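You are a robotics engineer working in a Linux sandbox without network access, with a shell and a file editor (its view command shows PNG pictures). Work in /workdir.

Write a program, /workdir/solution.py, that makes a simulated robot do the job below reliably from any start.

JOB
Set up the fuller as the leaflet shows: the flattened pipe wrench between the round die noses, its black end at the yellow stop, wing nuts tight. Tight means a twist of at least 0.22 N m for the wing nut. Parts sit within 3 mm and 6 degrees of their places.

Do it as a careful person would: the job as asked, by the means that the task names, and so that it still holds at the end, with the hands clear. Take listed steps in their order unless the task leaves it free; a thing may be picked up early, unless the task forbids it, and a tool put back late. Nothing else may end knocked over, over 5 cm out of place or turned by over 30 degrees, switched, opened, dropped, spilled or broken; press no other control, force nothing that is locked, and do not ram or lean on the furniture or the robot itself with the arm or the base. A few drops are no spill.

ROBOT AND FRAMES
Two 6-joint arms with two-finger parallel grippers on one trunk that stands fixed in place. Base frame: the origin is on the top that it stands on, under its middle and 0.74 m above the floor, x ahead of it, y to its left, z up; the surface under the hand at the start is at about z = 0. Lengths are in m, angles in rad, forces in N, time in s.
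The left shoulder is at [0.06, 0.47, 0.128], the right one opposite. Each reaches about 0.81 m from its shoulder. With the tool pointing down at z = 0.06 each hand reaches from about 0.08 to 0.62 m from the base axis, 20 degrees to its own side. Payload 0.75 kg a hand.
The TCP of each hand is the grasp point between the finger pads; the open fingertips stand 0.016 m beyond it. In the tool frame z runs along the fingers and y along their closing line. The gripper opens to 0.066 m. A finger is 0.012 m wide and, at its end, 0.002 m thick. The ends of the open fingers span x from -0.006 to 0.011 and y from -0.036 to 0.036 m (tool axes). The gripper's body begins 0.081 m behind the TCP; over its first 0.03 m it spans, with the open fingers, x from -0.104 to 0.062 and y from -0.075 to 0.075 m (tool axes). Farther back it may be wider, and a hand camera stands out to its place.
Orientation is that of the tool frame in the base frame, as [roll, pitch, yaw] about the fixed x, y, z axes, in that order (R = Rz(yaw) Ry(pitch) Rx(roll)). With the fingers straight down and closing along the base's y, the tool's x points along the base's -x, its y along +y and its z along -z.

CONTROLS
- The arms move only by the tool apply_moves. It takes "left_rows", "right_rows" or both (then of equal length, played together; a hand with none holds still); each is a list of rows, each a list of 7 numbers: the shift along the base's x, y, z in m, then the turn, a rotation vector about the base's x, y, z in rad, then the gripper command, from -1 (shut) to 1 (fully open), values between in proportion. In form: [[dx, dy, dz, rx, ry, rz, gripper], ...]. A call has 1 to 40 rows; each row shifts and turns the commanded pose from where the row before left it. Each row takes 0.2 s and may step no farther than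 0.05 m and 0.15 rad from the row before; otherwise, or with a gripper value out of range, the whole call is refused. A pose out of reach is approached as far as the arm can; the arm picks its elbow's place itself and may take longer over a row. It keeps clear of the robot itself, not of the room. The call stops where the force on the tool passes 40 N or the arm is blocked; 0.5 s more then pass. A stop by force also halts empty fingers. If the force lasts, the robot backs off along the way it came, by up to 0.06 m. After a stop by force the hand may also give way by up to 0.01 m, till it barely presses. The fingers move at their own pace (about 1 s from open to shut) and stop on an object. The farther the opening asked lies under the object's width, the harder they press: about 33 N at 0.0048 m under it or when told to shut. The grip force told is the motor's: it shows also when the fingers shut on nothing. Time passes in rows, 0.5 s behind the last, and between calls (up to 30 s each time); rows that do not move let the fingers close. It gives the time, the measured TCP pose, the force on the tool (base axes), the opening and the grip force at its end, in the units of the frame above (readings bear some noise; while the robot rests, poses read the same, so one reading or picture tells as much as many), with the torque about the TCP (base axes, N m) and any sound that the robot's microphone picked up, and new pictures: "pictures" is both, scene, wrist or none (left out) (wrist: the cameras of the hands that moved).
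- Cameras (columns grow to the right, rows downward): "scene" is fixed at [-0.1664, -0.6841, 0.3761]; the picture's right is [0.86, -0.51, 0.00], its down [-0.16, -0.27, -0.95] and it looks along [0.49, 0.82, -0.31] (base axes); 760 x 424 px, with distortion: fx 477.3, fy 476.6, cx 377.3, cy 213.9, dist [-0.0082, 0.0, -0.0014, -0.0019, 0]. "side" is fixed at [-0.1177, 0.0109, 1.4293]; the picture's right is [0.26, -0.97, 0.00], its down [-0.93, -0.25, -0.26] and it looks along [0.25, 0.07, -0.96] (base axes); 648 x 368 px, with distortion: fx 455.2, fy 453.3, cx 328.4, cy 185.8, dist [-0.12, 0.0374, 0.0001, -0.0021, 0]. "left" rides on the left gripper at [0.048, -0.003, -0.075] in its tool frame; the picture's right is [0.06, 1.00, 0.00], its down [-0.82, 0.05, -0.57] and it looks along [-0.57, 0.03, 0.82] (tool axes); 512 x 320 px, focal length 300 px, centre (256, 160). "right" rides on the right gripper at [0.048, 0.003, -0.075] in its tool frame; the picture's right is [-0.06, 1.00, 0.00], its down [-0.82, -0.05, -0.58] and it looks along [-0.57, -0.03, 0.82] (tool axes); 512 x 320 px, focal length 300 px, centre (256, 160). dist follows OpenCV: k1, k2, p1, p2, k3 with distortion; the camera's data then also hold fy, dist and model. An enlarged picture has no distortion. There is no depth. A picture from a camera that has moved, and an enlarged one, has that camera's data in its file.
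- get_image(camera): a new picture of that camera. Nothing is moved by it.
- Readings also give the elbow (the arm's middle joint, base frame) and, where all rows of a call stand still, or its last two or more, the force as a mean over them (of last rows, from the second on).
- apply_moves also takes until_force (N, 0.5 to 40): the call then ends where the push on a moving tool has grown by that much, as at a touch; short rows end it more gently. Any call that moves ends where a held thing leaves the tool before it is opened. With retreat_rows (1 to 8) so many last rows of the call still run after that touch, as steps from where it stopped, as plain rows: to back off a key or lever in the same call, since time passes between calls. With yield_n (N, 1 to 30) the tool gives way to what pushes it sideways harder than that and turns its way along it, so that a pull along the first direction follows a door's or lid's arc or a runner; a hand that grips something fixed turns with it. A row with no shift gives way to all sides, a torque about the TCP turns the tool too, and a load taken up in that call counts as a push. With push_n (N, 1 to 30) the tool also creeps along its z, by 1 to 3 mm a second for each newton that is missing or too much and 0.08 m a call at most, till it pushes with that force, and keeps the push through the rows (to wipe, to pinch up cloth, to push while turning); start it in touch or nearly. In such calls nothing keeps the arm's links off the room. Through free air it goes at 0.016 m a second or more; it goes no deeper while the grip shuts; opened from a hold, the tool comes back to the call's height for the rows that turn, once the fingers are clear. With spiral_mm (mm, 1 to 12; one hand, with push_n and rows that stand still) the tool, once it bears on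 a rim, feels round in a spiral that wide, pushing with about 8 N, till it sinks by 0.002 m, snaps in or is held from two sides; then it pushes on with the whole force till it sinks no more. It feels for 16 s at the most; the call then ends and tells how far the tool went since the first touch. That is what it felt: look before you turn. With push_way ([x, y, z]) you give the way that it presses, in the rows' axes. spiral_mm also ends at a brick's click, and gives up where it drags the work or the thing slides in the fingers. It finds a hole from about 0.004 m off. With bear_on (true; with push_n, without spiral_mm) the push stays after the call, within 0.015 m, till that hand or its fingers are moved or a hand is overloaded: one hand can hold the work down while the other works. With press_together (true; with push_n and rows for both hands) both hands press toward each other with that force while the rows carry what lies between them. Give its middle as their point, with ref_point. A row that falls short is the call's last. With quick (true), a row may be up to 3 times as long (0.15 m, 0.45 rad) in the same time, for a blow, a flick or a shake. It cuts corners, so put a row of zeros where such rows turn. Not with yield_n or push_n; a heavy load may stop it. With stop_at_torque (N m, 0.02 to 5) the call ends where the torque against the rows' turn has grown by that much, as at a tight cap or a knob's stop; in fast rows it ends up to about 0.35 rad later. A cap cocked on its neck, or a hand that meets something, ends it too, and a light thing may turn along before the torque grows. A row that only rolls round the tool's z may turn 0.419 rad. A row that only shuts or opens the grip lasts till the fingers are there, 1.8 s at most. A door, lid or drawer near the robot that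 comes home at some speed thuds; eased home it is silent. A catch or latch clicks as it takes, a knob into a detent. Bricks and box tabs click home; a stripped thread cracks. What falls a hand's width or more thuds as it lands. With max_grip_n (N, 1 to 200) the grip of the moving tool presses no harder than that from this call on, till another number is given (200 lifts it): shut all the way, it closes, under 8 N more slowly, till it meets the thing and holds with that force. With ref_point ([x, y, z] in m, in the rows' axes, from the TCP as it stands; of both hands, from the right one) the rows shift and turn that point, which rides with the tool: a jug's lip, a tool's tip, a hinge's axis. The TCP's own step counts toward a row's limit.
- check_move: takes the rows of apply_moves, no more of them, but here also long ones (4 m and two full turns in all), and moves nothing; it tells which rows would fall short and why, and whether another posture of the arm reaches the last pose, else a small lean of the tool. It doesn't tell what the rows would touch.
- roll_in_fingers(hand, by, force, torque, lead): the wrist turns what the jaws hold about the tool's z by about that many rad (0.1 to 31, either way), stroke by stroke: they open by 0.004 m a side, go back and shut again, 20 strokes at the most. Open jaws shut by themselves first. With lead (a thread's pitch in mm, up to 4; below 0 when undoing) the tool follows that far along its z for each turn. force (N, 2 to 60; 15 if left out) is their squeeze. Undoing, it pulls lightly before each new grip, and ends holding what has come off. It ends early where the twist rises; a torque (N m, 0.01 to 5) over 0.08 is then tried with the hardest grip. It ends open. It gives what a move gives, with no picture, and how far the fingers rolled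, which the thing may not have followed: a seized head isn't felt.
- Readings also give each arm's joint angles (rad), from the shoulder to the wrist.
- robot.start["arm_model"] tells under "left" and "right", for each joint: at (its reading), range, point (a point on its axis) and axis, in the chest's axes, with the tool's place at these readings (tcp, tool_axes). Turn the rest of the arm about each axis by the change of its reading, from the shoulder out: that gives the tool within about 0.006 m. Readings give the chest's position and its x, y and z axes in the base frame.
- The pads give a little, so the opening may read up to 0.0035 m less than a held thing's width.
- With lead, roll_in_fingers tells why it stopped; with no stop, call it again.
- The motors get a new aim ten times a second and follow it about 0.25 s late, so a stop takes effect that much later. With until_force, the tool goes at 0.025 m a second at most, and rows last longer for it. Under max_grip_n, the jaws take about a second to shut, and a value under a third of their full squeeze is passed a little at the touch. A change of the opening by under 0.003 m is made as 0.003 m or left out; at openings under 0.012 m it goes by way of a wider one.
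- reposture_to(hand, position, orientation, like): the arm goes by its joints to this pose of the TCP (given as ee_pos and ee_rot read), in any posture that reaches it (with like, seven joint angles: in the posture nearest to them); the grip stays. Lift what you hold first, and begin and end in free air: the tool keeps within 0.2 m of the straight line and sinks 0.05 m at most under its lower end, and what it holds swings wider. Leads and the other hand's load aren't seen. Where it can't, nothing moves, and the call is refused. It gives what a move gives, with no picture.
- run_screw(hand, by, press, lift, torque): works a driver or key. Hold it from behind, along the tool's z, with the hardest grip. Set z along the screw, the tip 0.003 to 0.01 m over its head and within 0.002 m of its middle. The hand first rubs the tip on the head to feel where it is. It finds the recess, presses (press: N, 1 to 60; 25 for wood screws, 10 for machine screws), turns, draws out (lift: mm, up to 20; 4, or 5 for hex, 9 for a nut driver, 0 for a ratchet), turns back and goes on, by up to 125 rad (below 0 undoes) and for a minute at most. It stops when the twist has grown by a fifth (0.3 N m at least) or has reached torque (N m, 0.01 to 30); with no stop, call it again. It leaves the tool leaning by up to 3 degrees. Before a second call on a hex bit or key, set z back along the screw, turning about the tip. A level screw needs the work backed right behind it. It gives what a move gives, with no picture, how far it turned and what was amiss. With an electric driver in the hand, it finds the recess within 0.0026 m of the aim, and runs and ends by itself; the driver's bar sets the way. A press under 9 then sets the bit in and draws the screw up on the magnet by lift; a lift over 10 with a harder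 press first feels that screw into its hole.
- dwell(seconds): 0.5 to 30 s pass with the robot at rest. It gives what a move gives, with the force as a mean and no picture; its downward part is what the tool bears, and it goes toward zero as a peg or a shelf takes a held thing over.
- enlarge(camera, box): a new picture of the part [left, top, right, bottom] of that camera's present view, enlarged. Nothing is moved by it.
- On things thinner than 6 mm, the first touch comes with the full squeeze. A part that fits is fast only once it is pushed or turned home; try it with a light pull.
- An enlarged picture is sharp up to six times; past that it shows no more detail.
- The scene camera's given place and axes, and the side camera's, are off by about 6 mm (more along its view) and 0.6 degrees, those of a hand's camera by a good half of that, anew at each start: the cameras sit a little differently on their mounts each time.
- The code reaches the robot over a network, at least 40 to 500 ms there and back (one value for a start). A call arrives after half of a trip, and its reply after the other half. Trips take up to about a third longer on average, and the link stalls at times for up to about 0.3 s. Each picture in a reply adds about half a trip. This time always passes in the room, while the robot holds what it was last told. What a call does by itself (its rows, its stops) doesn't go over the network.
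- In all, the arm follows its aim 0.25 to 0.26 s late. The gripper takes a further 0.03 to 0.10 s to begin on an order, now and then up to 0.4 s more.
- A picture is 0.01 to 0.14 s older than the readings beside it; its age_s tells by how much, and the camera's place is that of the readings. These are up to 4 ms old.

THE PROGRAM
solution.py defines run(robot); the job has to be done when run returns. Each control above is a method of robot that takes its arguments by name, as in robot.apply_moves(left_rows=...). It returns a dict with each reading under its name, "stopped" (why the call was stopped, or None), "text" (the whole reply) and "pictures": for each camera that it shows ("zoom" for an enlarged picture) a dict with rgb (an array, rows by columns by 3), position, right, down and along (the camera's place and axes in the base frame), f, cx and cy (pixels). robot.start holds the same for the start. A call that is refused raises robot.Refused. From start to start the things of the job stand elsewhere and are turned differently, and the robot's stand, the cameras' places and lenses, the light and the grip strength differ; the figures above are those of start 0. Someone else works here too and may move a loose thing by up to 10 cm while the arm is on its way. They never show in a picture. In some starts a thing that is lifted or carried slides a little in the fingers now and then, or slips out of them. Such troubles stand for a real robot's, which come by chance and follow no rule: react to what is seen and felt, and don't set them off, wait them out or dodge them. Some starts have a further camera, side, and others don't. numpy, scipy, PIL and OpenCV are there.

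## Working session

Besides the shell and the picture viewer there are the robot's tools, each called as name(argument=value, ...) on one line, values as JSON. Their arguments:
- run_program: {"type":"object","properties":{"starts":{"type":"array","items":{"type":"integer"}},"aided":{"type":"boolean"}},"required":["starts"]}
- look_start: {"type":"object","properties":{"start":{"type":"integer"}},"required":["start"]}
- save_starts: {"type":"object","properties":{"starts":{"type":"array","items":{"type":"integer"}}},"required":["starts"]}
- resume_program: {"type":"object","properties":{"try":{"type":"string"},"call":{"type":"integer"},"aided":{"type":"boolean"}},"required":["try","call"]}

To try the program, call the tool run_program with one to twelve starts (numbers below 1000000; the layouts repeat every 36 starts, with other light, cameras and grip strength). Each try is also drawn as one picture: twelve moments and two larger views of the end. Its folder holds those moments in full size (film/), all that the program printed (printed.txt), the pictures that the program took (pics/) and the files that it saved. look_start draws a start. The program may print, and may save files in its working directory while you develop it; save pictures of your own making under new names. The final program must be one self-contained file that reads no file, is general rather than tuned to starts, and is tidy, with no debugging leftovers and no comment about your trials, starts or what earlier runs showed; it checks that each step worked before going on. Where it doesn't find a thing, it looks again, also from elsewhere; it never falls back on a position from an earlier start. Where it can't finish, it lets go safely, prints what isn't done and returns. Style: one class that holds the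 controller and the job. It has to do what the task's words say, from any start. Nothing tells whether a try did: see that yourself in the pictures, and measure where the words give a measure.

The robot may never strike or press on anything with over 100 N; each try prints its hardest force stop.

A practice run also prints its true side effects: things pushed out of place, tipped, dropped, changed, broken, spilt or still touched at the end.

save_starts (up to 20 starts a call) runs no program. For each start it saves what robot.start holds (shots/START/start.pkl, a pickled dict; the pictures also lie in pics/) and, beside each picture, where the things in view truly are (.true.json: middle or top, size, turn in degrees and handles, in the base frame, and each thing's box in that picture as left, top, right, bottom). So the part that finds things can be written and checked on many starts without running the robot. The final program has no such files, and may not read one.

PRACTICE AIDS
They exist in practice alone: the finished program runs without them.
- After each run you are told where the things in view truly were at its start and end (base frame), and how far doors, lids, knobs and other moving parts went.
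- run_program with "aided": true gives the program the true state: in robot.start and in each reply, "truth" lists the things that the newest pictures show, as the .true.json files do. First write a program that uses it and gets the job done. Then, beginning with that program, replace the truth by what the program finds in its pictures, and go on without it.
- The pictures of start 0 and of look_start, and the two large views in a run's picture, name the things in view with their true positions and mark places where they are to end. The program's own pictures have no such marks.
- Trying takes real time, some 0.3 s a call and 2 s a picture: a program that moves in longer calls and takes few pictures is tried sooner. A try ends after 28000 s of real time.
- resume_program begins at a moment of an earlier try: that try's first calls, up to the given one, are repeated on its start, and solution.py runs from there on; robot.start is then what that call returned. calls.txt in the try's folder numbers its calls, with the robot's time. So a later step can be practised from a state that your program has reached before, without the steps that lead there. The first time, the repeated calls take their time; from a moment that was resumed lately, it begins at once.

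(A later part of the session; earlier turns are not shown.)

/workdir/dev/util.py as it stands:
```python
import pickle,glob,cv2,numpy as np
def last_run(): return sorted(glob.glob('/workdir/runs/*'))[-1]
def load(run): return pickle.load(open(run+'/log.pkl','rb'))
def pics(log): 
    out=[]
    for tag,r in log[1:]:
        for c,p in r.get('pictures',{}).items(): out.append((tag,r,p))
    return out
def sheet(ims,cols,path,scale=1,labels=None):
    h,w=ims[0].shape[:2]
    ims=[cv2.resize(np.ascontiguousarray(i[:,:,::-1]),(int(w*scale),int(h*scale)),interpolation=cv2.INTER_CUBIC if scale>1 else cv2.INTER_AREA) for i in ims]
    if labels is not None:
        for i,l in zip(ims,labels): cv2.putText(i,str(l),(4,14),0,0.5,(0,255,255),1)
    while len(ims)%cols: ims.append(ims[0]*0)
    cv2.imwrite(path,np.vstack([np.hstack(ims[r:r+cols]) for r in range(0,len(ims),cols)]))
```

run_program(starts=[0,2,5,7,8,11,20,22,27,30,32,34], aided=true)

```text
start 0: the program ran to its end; ended at 86 s after 73 calls; force stops 0; side effects: none; picture: runs/008_start0/film.png
truly, at the start (base frame, m): short round-nosed die middle [0.3, -0.15, 0.021], turned -90.0 degrees; stock rest middle [0.381, 0.301, 0.023], turned -128.0 degrees; flattened pipe wrench middle [0.28, 0.525, 0.008], turned 69.0 degrees; die guide middle [0.302, 0.399, 0.013], turned 1.0 degrees; long round-nosed die middle [0.37, -0.23, 0.036], turned -90.0 degrees; spacer sleeve middle [0.092, 0.064, 0.027], turned 73.0 degrees; spacer sleeve middle [0.202, 0.048, 0.027], turned 167.0 degrees; wing nut middle [0.151, -0.098, 0.012], turned -108.0 degrees; wing nut middle [0.088, -0.249, 0.012], turned 37.0 degrees; long flat die middle [0.37, -0.15, 0.036], turned -90.0 degrees; short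 flat die middle [0.3, -0.23, 0.021], turned -90.0 degrees; leaflet middle [0.592, 0.094, 0.133], turned -70.0 degrees
truly, at the end (base frame, m): short round-nosed die middle [0.3, -0.15, 0.021], turned -90.0 degrees; stock rest middle [0.381, 0.301, 0.023], turned -128.0 degrees; flattened pipe wrench middle [0.28, 0.525, 0.008], turned 69.0 degrees; die guide middle [0.302, 0.399, 0.013], turned 1.0 degrees; long round-nosed die middle [0.37, -0.23, 0.036], turned -90.0 degrees; spacer sleeve middle [0.092, 0.064, 0.027], turned 73.0 degrees; spacer sleeve middle [0.202, 0.048, 0.027], turned 167.0 degrees; wing nut middle [0.151, -0.098, 0.012], turned -108.0 degrees; wing nut middle [0.088, -0.249, 0.012], turned 37.0 degrees; long flat die middle [0.37, -0.15, 0.036], turned -90.0 degrees; short flat die middle [0.3, -0.23, 0.021], turned -90.0 degrees; chain middle [0.66, -0.395, 0.025], turned -90.0 degrees; leaflet middle [0.607, 0.102, 0.133], turned -73.0 degrees
survey ['left hand out of reach, approached as far as the arm can', 'right hand out of reach, approached as far as the arm can']
survey ['left hand out of reach, approached as far as the arm can', 'right hand out of reach, approached as far as the arm can']

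start 2: the program ran to its end; ended at 105 s after 72 calls; force stops 0; side effects: none; picture: runs/008_start2/film.png
truly, at the start (base frame, m): short round-nosed die middle [0.3, -0.35, 0.021], turned -90.0 degrees; stock rest middle [0.193, -0.18, 0.023], turned 11.0 degrees; flattened pipe wrench middle [0.353, 0.311, 0.008], turned -87.0 degrees; die guide middle [0.213, 0.191, 0.013], turned -177.0 degrees; long round-nosed die middle [0.37, -0.43, 0.036], turned -90.0 degrees; spacer sleeve middle [0.126, -0.333, 0.027], turned 56.0 degrees; spacer sleeve middle [0.217, -0.116, 0.027], turned -89.0 degrees; wing nut middle [0.266, -0.262, 0.012], turned -56.0 degrees; wing nut middle [0.195, -0.459, 0.012], turned -108.0 degrees; short flat die middle [0.3, -0.43, 0.021], turned -90.0 degrees; long flat die middle [0.37, -0.35, 0.036], turned -90.0 degrees; work gloves middle [0.661, 0.417, 0.013], turned -90.0 degrees
truly, at the end (base frame, m): short round-nosed die middle [0.3, -0.35, 0.021], turned -90.0 degrees; stock rest middle [0.193, -0.18, 0.023], turned 11.0 degrees; flattened pipe wrench middle [0.353, 0.311, 0.008], turned -87.0 degrees; die guide middle [0.213, 0.191, 0.013], turned -177.0 degrees; long round-nosed die middle [0.37, -0.43, 0.036], turned -90.0 degrees; spacer sleeve middle [0.126, -0.333, 0.027], turned 56.0 degrees; spacer sleeve middle [0.217, -0.116, 0.027], turned -89.0 degrees; wing nut middle [0.266, -0.262, 0.012], turned -56.0 degrees; wing nut middle [0.195, -0.459, 0.012], turned -108.0 degrees; long flat die middle [0.37, -0.35, 0.036], turned -90.0 degrees; short flat die middle [0.3, -0.43, 0.021], turned -90.0 degrees; leaflet middle [0.624, -0.106, 0.133], turned -88.0 degrees; work gloves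 middle [0.661, 0.417, 0.013], turned -90.0 degrees; chain middle [0.66, -0.595, 0.025], turned -90.0 degrees
survey ['left hand out of reach, approached as far as the arm can', 'right hand out of reach, approached as far as the arm can']
survey ['left hand out of reach, approached as far as the arm can', 'right hand out of reach, approached as far as the arm can']

start 5: the program ran to its end; ended at 91 s after 74 calls; force stops 0; side effects: none; picture: runs/008_start5/film.png
truly, at the start (base frame, m): short round-nosed die middle [0.25, -0.3, 0.021], turned -90.0 degrees; stock rest middle [0.063, 0.22, 0.023], turned 165.0 degrees; flattened pipe wrench middle [0.196, 0.333, 0.008], turned 81.0 degrees; die guide middle [0.424, 0.205, 0.013], turned 134.0 degrees; long round-nosed die middle [0.32, -0.38, 0.036], turned -90.0 degrees; spacer sleeve middle [0.367, -0.216, 0.027], turned -119.0 degrees; spacer sleeve middle [0.231, -0.102, 0.027], turned 106.0 degrees; wing nut middle [0.141, -0.284, 0.012], turned -125.0 degrees; wing nut middle [0.153, -0.352, 0.012], turned -139.0 degrees; short flat die middle [0.25, -0.38, 0.021], turned -90.0 degrees; long flat die middle [0.32, -0.3, 0.036], turned -90.0 degrees; work gloves middle [0.611, 0.467, 0.013], turned -90.0 degrees; chain middle [0.61, -0.545, 0.025], turned -90.0 degrees
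truly, at the end (base frame, m): short round-nosed die middle [0.25, -0.3, 0.021], turned -90.0 degrees; stock rest middle [0.063, 0.22, 0.023], turned 165.0 degrees; flattened pipe wrench middle [0.196, 0.333, 0.008], turned 81.0 degrees; die guide middle [0.424, 0.205, 0.013], turned 134.0 degrees; long round-nosed die middle [0.32, -0.38, 0.036], turned -90.0 degrees; spacer sleeve middle [0.367, -0.216, 0.027], turned -119.0 degrees; spacer sleeve middle [0.231, -0.102, 0.027], turned 106.0 degrees; wing nut middle [0.141, -0.284, 0.012], turned -125.0 degrees; wing nut middle [0.153, -0.352, 0.012], turned -139.0 degrees; long flat die middle [0.32, -0.3, 0.036], turned -90.0 degrees; work gloves middle [0.611, 0.467, 0.013], turned -90.0 degrees; short flat die middle [0.25, -0.38, 0.021], turned -90.0 degrees; leaflet middle [0.626, -0.079, 0.133], turned -91.0 degrees; chain middle [0.61, -0.545, 0.025], turned -90.0 degrees
survey ['left hand out of reach, approached as far as the arm can', 'right hand out of reach, approached as far as the arm can']
survey ['left hand out of reach, approached as far as the arm can', 'right hand out of reach, approached as far as the arm can']

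start 7: the program ran to its end; ended at 99 s after 75 calls; force stops 0; side effects: none; picture: runs/008_start7/film.png
truly, at the start (base frame, m): short round-nosed die middle [0.3, -0.35, 0.021], turned -90.0 degrees; stock rest middle [0.138, -0.033, 0.023], turned -77.0 degrees; flattened pipe wrench middle [0.203, 0.302, 0.008], turned -110.0 degrees; die guide middle [0.24, 0.108, 0.013], turned 34.0 degrees; long round-nosed die middle [0.37, -0.43, 0.036], turned -90.0 degrees; spacer sleeve middle [0.439, -0.296, 0.027], turned 45.0 degrees; spacer sleeve middle [0.144, -0.093, 0.027], turned -114.0 degrees; wing nut middle [0.211, -0.288, 0.012], turned -93.0 degrees; wing nut middle [0.162, -0.335, 0.012], turned -105.0 degrees; long flat die middle [0.37, -0.35, 0.036], turned -90.0 degrees; short flat die middle [0.3, -0.43, 0.021], turned -90.0 degrees; work gloves middle [0.661, 0.417, 0.013], turned -90.0 degrees
truly, at the end (base frame, m): short round-nosed die middle [0.3, -0.35, 0.021], turned -90.0 degrees; stock rest middle [0.138, -0.033, 0.023], turned -77.0 degrees; flattened pipe wrench middle [0.203, 0.302, 0.008], turned -110.0 degrees; die guide middle [0.24, 0.108, 0.013], turned 34.0 degrees; long round-nosed die middle [0.37, -0.43, 0.036], turned -90.0 degrees; spacer sleeve middle [0.439, -0.296, 0.027], turned 45.0 degrees; spacer sleeve middle [0.144, -0.093, 0.027], turned -114.0 degrees; wing nut middle [0.211, -0.288, 0.012], turned -93.0 degrees; wing nut middle [0.162, -0.335, 0.012], turned -105.0 degrees; long flat die middle [0.37, -0.35, 0.036], turned -90.0 degrees; short flat die middle [0.3, -0.43, 0.021], turned -90.0 degrees; work gloves middle [0.661, 0.417, 0.013], turned -90.0 degrees; leaflet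 middle [0.579, -0.001, 0.133], turned -70.0 degrees; chain middle [0.66, -0.595, 0.025], turned -90.0 degrees
survey ['left hand out of reach, approached as far as the arm can', 'right hand out of reach, approached as far as the arm can']
survey ['left hand out of reach, approached as far as the arm can', 'right hand out of reach, approached as far as the arm can']

start 8: the program ran to its end; ended at 97 s after 73 calls; force stops 0; side effects: none; picture: runs/008_start8/film.png
truly, at the start (base frame, m): short round-nosed die middle [0.3, -0.2, 0.021], turned -90.0 degrees; stock rest middle [0.167, 0.177, 0.023], turned -89.0 degrees; flattened pipe wrench middle [0.215, 0.487, 0.008], turned -22.0 degrees; die guide middle [0.416, 0.265, 0.013], turned -84.0 degrees; long round-nosed die middle [0.37, -0.28, 0.036], turned -90.0 degrees; spacer sleeve middle [0.112, -0.021, 0.027], turned 91.0 degrees; spacer sleeve middle [0.255, 0.191, 0.027], turned -177.0 degrees; wing nut middle [0.101, -0.126, 0.012], turned -165.0 degrees; wing nut middle [0.228, -0.238, 0.012], turned -66.0 degrees; long flat die middle [0.37, -0.2, 0.036], turned -90.0 degrees; short flat die middle [0.3, -0.28, 0.021], turned -90.0 degrees
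truly, at the end (base frame, m): short round-nosed die middle [0.3, -0.2, 0.021], turned -90.0 degrees; stock rest middle [0.167, 0.177, 0.023], turned -89.0 degrees; flattened pipe wrench middle [0.215, 0.487, 0.008], turned -22.0 degrees; die guide middle [0.416, 0.265, 0.013], turned -84.0 degrees; long round-nosed die middle [0.37, -0.28, 0.036], turned -90.0 degrees; spacer sleeve middle [0.112, -0.021, 0.027], turned 91.0 degrees; spacer sleeve middle [0.255, 0.191, 0.027], turned -177.0 degrees; wing nut middle [0.101, -0.126, 0.012], turned -165.0 degrees; wing nut middle [0.228, -0.238, 0.012], turned -66.0 degrees; long flat die middle [0.37, -0.2, 0.036], turned -90.0 degrees; short flat die middle [0.3, -0.28, 0.021], turned -90.0 degrees; leaflet middle [0.676, 0.16, 0.133], turned -93.0 degrees; chain middle [0.66, -0.445, 0.025], turned -90.0 degrees; work gloves middle [0.661, 0.567, 0.013], turned -90.0 degrees
survey ['left hand out of reach, approached as far as the arm can', 'right hand out of reach, approached as far as the arm can']
survey ['left hand out of reach, approached as far as the arm can', 'right hand out of reach, approached as far as the arm can']

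start 11: the program ran to its end; ended at 125 s after 74 calls; force stops 0; side effects: none; picture: runs/008_start11/film.png
truly, at the start (base frame, m): short round-nosed die middle [0.3, -0.25, 0.021], turned -90.0 degrees; stock rest middle [0.327, 0.227, 0.023], turned -63.0 degrees; flattened pipe wrench middle [0.216, 0.398, 0.008], turned -34.0 degrees; die guide middle [0.179, 0.196, 0.013], turned 5.0 degrees; long round-nosed die middle [0.37, -0.33, 0.036], turned -90.0 degrees; spacer sleeve middle [0.139, -0.303, 0.027], turned 74.0 degrees; spacer sleeve middle [0.199, -0.085, 0.027], turned -48.0 degrees; wing nut middle [0.13, -0.124, 0.012], turned 26.0 degrees; wing nut middle [0.154, -0.246, 0.012], turned -57.0 degrees; long flat die middle [0.37, -0.25, 0.036], turned -90.0 degrees; short flat die middle [0.3, -0.33, 0.021], turned -90.0 degrees; leaflet middle [0.602, 0.007, 0.133], turned -75.0 degrees; chain middle [0.66, -0.495, 0.025], turned -90.0 degrees
truly, at the end (base frame, m): short round-nosed die middle [0.3, -0.25, 0.021], turned -90.0 degrees; stock rest middle [0.327, 0.227, 0.023], turned -63.0 degrees; flattened pipe wrench middle [0.216, 0.398, 0.008], turned -34.0 degrees; die guide middle [0.179, 0.196, 0.013], turned 5.0 degrees; long round-nosed die middle [0.37, -0.33, 0.036], turned -90.0 degrees; spacer sleeve middle [0.139, -0.303, 0.027], turned 74.0 degrees; spacer sleeve middle [0.199, -0.085, 0.027], turned -48.0 degrees; wing nut middle [0.13, -0.124, 0.012], turned 26.0 degrees; wing nut middle [0.154, -0.246, 0.012], turned -57.0 degrees; long flat die middle [0.37, -0.25, 0.036], turned -90.0 degrees; short flat die middle [0.3, -0.33, 0.021], turned -90.0 degrees; chain middle [0.66, -0.495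, 0.025], turned -90.0 degrees; work gloves middle [0.661, 0.517, 0.013], turned -90.0 degrees; leaflet middle [0.602, 0.007, 0.133], turned -75.0 degrees
survey ['left hand out of reach, approached as far as the arm can', 'right hand out of reach, approached as far as the arm can']
survey ['left hand out of reach, approached as far as the arm can', 'right hand out of reach, approached as far as the arm can']

start 20: the program ran to its end; ended at 97 s after 73 calls; force stops 0; side effects: none; picture: runs/008_start20/film.png
truly, at the start (base frame, m): short round-nosed die middle [0.3, -0.25, 0.021], turned -90.0 degrees; stock rest middle [0.302, 0.293, 0.023], turned -115.0 degrees; flattened pipe wrench middle [0.27, 0.401, 0.008], turned -106.0 degrees; die guide middle [0.453, 0.234, 0.013], turned -68.0 degrees; long round-nosed die middle [0.37, -0.33, 0.036], turned -90.0 degrees; spacer sleeve middle [0.3, -0.142, 0.027], turned 30.0 degrees; spacer sleeve middle [0.264, -0.228, 0.027], turned -143.0 degrees; wing nut middle [0.116, -0.186, 0.012], turned -73.0 degrees; wing nut middle [0.201, -0.325, 0.012], turned -88.0 degrees; long flat die middle [0.37, -0.25, 0.036], turned -90.0 degrees; short flat die middle [0.3, -0.33, 0.021], turned -90.0 degrees
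truly, at the end (base frame, m): short round-nosed die middle [0.3, -0.25, 0.021], turned -90.0 degrees; stock rest middle [0.302, 0.293, 0.023], turned -115.0 degrees; flattened pipe wrench middle [0.27, 0.401, 0.008], turned -106.0 degrees; die guide middle [0.453, 0.234, 0.013], turned -68.0 degrees; long round-nosed die middle [0.37, -0.33, 0.036], turned -90.0 degrees; spacer sleeve middle [0.3, -0.142, 0.027], turned 30.0 degrees; spacer sleeve middle [0.264, -0.228, 0.027], turned -143.0 degrees; wing nut middle [0.116, -0.186, 0.012], turned -73.0 degrees; wing nut middle [0.201, -0.325, 0.012], turned -88.0 degrees; long flat die middle [0.37, -0.25, 0.036], turned -90.0 degrees; short flat die middle [0.3, -0.33, 0.021], turned -90.0 degrees; leaflet middle [0.649, 0.114, 0.133], turned -99.0 degrees; work gloves middle [0.661, 0.517, 0.013], turned -90.0 degrees; chain middle [0.66, -0.495, 0.025], turned -90.0 degrees
survey ['left hand out of reach, approached as far as the arm can', 'right hand out of reach, approached as far as the arm can']
survey ['left hand out of reach, approached as far as the arm can', 'right hand out of reach, approached as far as the arm can']

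start 22: the program ran to its end; ended at 82 s after 73 calls; force stops 0; side effects: none; picture: runs/008_start22/film.png
truly, at the start (base frame, m): short round-nosed die middle [0.3, -0.25, 0.021], turned -90.0 degrees; stock rest middle [0.119, 0.018, 0.023], turned 126.0 degrees; flattened pipe wrench middle [0.2, 0.3, 0.008], turned 58.0 degrees; die guide middle [0.389, 0.304, 0.013], turned -77.0 degrees; long round-nosed die middle [0.37, -0.33, 0.036], turned -90.0 degrees; spacer sleeve middle [0.34, -0.133, 0.027], turned 167.0 degrees; spacer sleeve middle [0.413, 0.112, 0.027], turned 87.0 degrees; wing nut middle [0.132, -0.172, 0.012], turned -119.0 degrees; wing nut middle [0.192, -0.226, 0.012], turned -58.0 degrees; long flat die middle [0.37, -0.25, 0.036], turned -90.0 degrees; short flat die middle [0.3, -0.33, 0.021], turned -90.0 degrees; leaflet middle [0.581, 0.029, 0.133], turned -81.0 degrees
truly, at the end (base frame, m): short round-nosed die middle [0.3, -0.25, 0.021], turned -90.0 degrees; stock rest middle [0.119, 0.018, 0.023], turned 126.0 degrees; flattened pipe wrench middle [0.2, 0.3, 0.008], turned 58.0 degrees; die guide middle [0.389, 0.304, 0.013], turned -77.0 degrees; long round-nosed die middle [0.37, -0.33, 0.036], turned -90.0 degrees; spacer sleeve middle [0.34, -0.133, 0.027], turned 167.0 degrees; spacer sleeve middle [0.413, 0.112, 0.027], turned 87.0 degrees; wing nut middle [0.132, -0.172, 0.012], turned -119.0 degrees; wing nut middle [0.192, -0.226, 0.012], turned -58.0 degrees; long flat die middle [0.37, -0.25, 0.036], turned -90.0 degrees; short flat die middle [0.3, -0.33, 0.021], turned -90.0 degrees; chain middle [0.66, -0.495, 0.025], turned -90.0 degrees; leaflet middle [0.581, 0.029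, 0.133], turned -81.0 degrees; work gloves middle [0.661, 0.517, 0.013], turned -90.0 degrees
survey ['left hand out of reach, approached as far as the arm can', 'right hand out of reach, approached as far as the arm can']
survey ['left hand out of reach, approached as far as the arm can', 'right hand out of reach, approached as far as the arm can']

start 27: the program ran to its end; ended at 100 s after 72 calls; force stops 0; side effects: none; picture: runs/008_start27/film.png
truly, at the start (base frame, m): short round-nosed die middle [0.25, -0.3, 0.021], turned -90.0 degrees; stock rest middle [0.199, 0.155, 0.023], turned 167.0 degrees; flattened pipe wrench middle [0.105, 0.328, 0.008], turned 101.0 degrees; die guide middle [0.325, 0.152, 0.013], turned 129.0 degrees; long round-nosed die middle [0.32, -0.38, 0.036], turned -90.0 degrees; spacer sleeve middle [0.127, -0.219, 0.027], turned 89.0 degrees; spacer sleeve middle [0.181, 0.037, 0.027], turned -65.0 degrees; wing nut middle [0.067, -0.239, 0.012], turned -53.0 degrees; wing nut middle [0.083, -0.336, 0.012], turned -95.0 degrees; long flat die middle [0.32, -0.3, 0.036], turned -90.0 degrees; short flat die middle [0.25, -0.38, 0.021], turned -90.0 degrees; work gloves middle [0.611, 0.467, 0.013], turned -90.0 degrees
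truly, at the end (base frame, m): short round-nosed die middle [0.25, -0.3, 0.021], turned -90.0 degrees; stock rest middle [0.199, 0.155, 0.023], turned 167.0 degrees; flattened pipe wrench middle [0.105, 0.328, 0.008], turned 101.0 degrees; die guide middle [0.325, 0.152, 0.013], turned 129.0 degrees; long round-nosed die middle [0.32, -0.38, 0.036], turned -90.0 degrees; spacer sleeve middle [0.127, -0.219, 0.027], turned 89.0 degrees; spacer sleeve middle [0.181, 0.037, 0.027], turned -65.0 degrees; wing nut middle [0.067, -0.239, 0.012], turned -53.0 degrees; wing nut middle [0.083, -0.336, 0.012], turned -95.0 degrees; long flat die middle [0.32, -0.3, 0.036], turned -90.0 degrees; short flat die middle [0.25, -0.38, 0.021], turned -90.0 degrees; work gloves middle [0.611, 0.467, 0.013], turned -90.0 degrees; chain middle [0.61, -0.545, 0.025], turned -90.0 degrees; leaflet middle [0.596, -0.003, 0.133], turned -101.0 degrees
survey ['left hand out of reach, approached as far as the arm can', 'right hand out of reach, approached as far as the arm can']
survey ['left hand out of reach, approached as far as the arm can', 'right hand out of reach, approached as far as the arm can']

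start 30: the program ran to its end; ended at 99 s after 72 calls; force stops 0; side effects: none; picture: runs/008_start30/film.png
truly, at the start (base frame, m): short round-nosed die middle [0.25, -0.2, 0.021], turned -90.0 degrees; stock rest middle [0.238, -0.085, 0.023], turned -131.0 degrees; flattened pipe wrench middle [0.41, 0.347, 0.008], turned -11.0 degrees; die guide middle [-0.037, 0.259, 0.013], turned -10.0 degrees; long round-nosed die middle [0.32, -0.28, 0.036], turned -90.0 degrees; spacer sleeve middle [0.431, 0.108, 0.027], turned 71.0 degrees; spacer sleeve middle [0.407, 0.162, 0.027], turned 151.0 degrees; wing nut middle [0.155, -0.217, 0.012], turned 3.0 degrees; wing nut middle [0.054, -0.156, 0.012], turned -108.0 degrees; long flat die middle [0.32, -0.2, 0.036], turned -90.0 degrees; short flat die middle [0.25, -0.28, 0.021], turned -90.0 degrees; leaflet middle [0.577, 0.111, 0.133], turned -88.0 degrees
truly, at the end (base frame, m): short round-nosed die middle [0.25, -0.2, 0.021], turned -90.0 degrees; stock rest middle [0.238, -0.085, 0.023], turned -131.0 degrees; flattened pipe wrench middle [0.41, 0.347, 0.008], turned -11.0 degrees; die guide middle [-0.037, 0.259, 0.013], turned -10.0 degrees; long round-nosed die middle [0.32, -0.28, 0.036], turned -90.0 degrees; spacer sleeve middle [0.431, 0.108, 0.027], turned 71.0 degrees; spacer sleeve middle [0.407, 0.162, 0.027], turned 151.0 degrees; wing nut middle [0.155, -0.217, 0.012], turned 3.0 degrees; wing nut middle [0.054, -0.156, 0.012], turned -108.0 degrees; long flat die middle [0.32, -0.2, 0.036], turned -90.0 degrees; leaflet middle [0.592, 0.107, 0.133], turned -91.0 degrees; short flat die middle [0.25, -0.28, 0.021], turned -90.0 degrees; chain middle [0.61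, -0.445, 0.025], turned -90.0 degrees; work gloves middle [0.611, 0.567, 0.013], turned -90.0 degrees
survey ['left hand out of reach, approached as far as the arm can', 'right hand out of reach, approached as far as the arm can']
survey ['left hand out of reach, approached as far as the arm can', 'right hand out of reach, approached as far as the arm can']

start 32: the program ran to its end; ended at 84 s after 73 calls; force stops 0; side effects: none; picture: runs/008_start32/film.png
truly, at the start (base frame, m): short round-nosed die middle [0.3, -0.25, 0.021], turned -90.0 degrees; stock rest middle [0.426, 0.041, 0.023], turned 49.0 degrees; flattened pipe wrench middle [0.327, 0.43, 0.008], turned -89.0 degrees; die guide middle [0.351, 0.234, 0.013], turned 44.0 degrees; long round-nosed die middle [0.37, -0.33, 0.036], turned -90.0 degrees; spacer sleeve middle [0.49, -0.002, 0.027], turned -10.0 degrees; spacer sleeve middle [0.213, -0.116, 0.027], turned -72.0 degrees; wing nut middle [0.241, -0.239, 0.012], turned -101.0 degrees; wing nut middle [0.13, -0.348, 0.012], turned -58.0 degrees; long flat die middle [0.37, -0.25, 0.036], turned -90.0 degrees; short flat die middle [0.3, -0.33, 0.021], turned -90.0 degrees; leaflet middle [0.667, -0.098, 0.133], turned -91.0 degrees
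truly, at the end (base frame, m): short round-nosed die middle [0.3, -0.25, 0.021], turned -90.0 degrees; stock rest middle [0.426, 0.041, 0.023], turned 49.0 degrees; flattened pipe wrench middle [0.327, 0.43, 0.008], turned -89.0 degrees; die guide middle [0.351, 0.234, 0.013], turned 44.0 degrees; long round-nosed die middle [0.37, -0.33, 0.036], turned -90.0 degrees; spacer sleeve middle [0.49, -0.002, 0.027], turned -10.0 degrees; spacer sleeve middle [0.213, -0.116, 0.027], turned -72.0 degrees; wing nut middle [0.241, -0.239, 0.012], turned -101.0 degrees; wing nut middle [0.13, -0.348, 0.012], turned -58.0 degrees; long flat die middle [0.37, -0.25, 0.036], turned -90.0 degrees; short flat die middle [0.3, -0.33, 0.021], turned -90.0 degrees; leaflet middle [0.667, -0.098, 0.133], turned -91.0 degrees; chain middle [0.66, -0.495, 0.025], turned -90.0 degrees; work gloves middle [0.661, 0.517, 0.013], turned -90.0 degrees
survey ['left hand out of reach, approached as far as the arm can', 'right hand out of reach, approached as far as the arm can']
survey ['left hand out of reach, approached as far as the arm can', 'right hand out of reach, approached as far as the arm can']

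start 34: the program ran to its end; ended at 110 s after 75 calls; force stops 0; side effects: none; picture: runs/008_start34/film.png
truly, at the start (base frame, m): short round-nosed die middle [0.3, -0.25, 0.021], turned -90.0 degrees; stock rest middle [0.172, -0.027, 0.023], turned 161.0 degrees; flattened pipe wrench middle [0.281, 0.419, 0.008], turned -71.0 degrees; die guide middle [0.34, 0.252, 0.013], turned -131.0 degrees; long round-nosed die middle [0.37, -0.33, 0.036], turned -90.0 degrees; spacer sleeve middle [0.122, 0.085, 0.027], turned -97.0 degrees; spacer sleeve middle [0.233, -0.287, 0.027], turned -95.0 degrees; wing nut middle [0.206, -0.154, 0.012], turned -99.0 degrees; wing nut middle [0.237, -0.227, 0.012], turned -37.0 degrees; long flat die middle [0.37, -0.25, 0.036], turned -90.0 degrees; short flat die middle [0.3, -0.33, 0.021], turned -90.0 degrees; work gloves middle [0.661, 0.517, 0.013], turned -90.0 degrees; chain middle [0.66, -0.495, 0.025], turned -90.0 degrees
truly, at the end (base frame, m): short round-nosed die middle [0.3, -0.25, 0.021], turned -90.0 degrees; stock rest middle [0.172, -0.027, 0.023], turned 161.0 degrees; flattened pipe wrench middle [0.281, 0.419, 0.008], turned -71.0 degrees; die guide middle [0.34, 0.252, 0.013], turned -131.0 degrees; long round-nosed die middle [0.37, -0.33, 0.036], turned -90.0 degrees; spacer sleeve middle [0.122, 0.085, 0.027], turned -97.0 degrees; spacer sleeve middle [0.233, -0.287, 0.027], turned -95.0 degrees; wing nut middle [0.206, -0.154, 0.012], turned -99.0 degrees; wing nut middle [0.237, -0.227, 0.012], turned -37.0 degrees; long flat die middle [0.37, -0.25, 0.036], turned -90.0 degrees; short flat die middle [0.3, -0.33, 0.021], turned -90.0 degrees; chain middle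 [0.66, -0.495, 0.025], turned -90.0 degrees; leaflet middle [0.622, 0.04, 0.133], turned -79.0 degrees; work gloves middle [0.661, 0.517, 0.013], turned -90.0 degrees
survey ['left hand out of reach, approached as far as the arm can', 'right hand out of reach, approached as far as the arm can']
survey ['left hand out of reach, approached as far as the arm can', 'right hand out of reach, approached as far as the arm can']
```

```bash
cd /workdir; cat > /tmp/v1.py <<'E'
import sys; sys.path.insert(0,'/workdir/dev')
from util import *
g=lambda im:np.clip(255*(im/np.percentile(im,99))**0.7,0,255).astype(np.uint8)
ims=[];lab=[];ims2=[]
for s in (0,2,5,8,11,20,22,27,30,32,34,7):
    L=load(f'/workdir/runs/008_start{s}')
    for tag,r,p in pics(L):
        if tag.startswith('Z flat'): ims.append(g(p['rgb'])); lab.append(s)
        if tag.startswith('Z wing'): ims2.append(g(p['rgb']))
print(ims[0].shape)
sheet(ims,3,'/tmp/a.png',1,lab)
sheet([i[20:260,170:470] for i in ims2[:20]],5,'/tmp/b.png',1.2)
E
python3 /tmp/v1.py
```

```text
(320, 512, 3)
```

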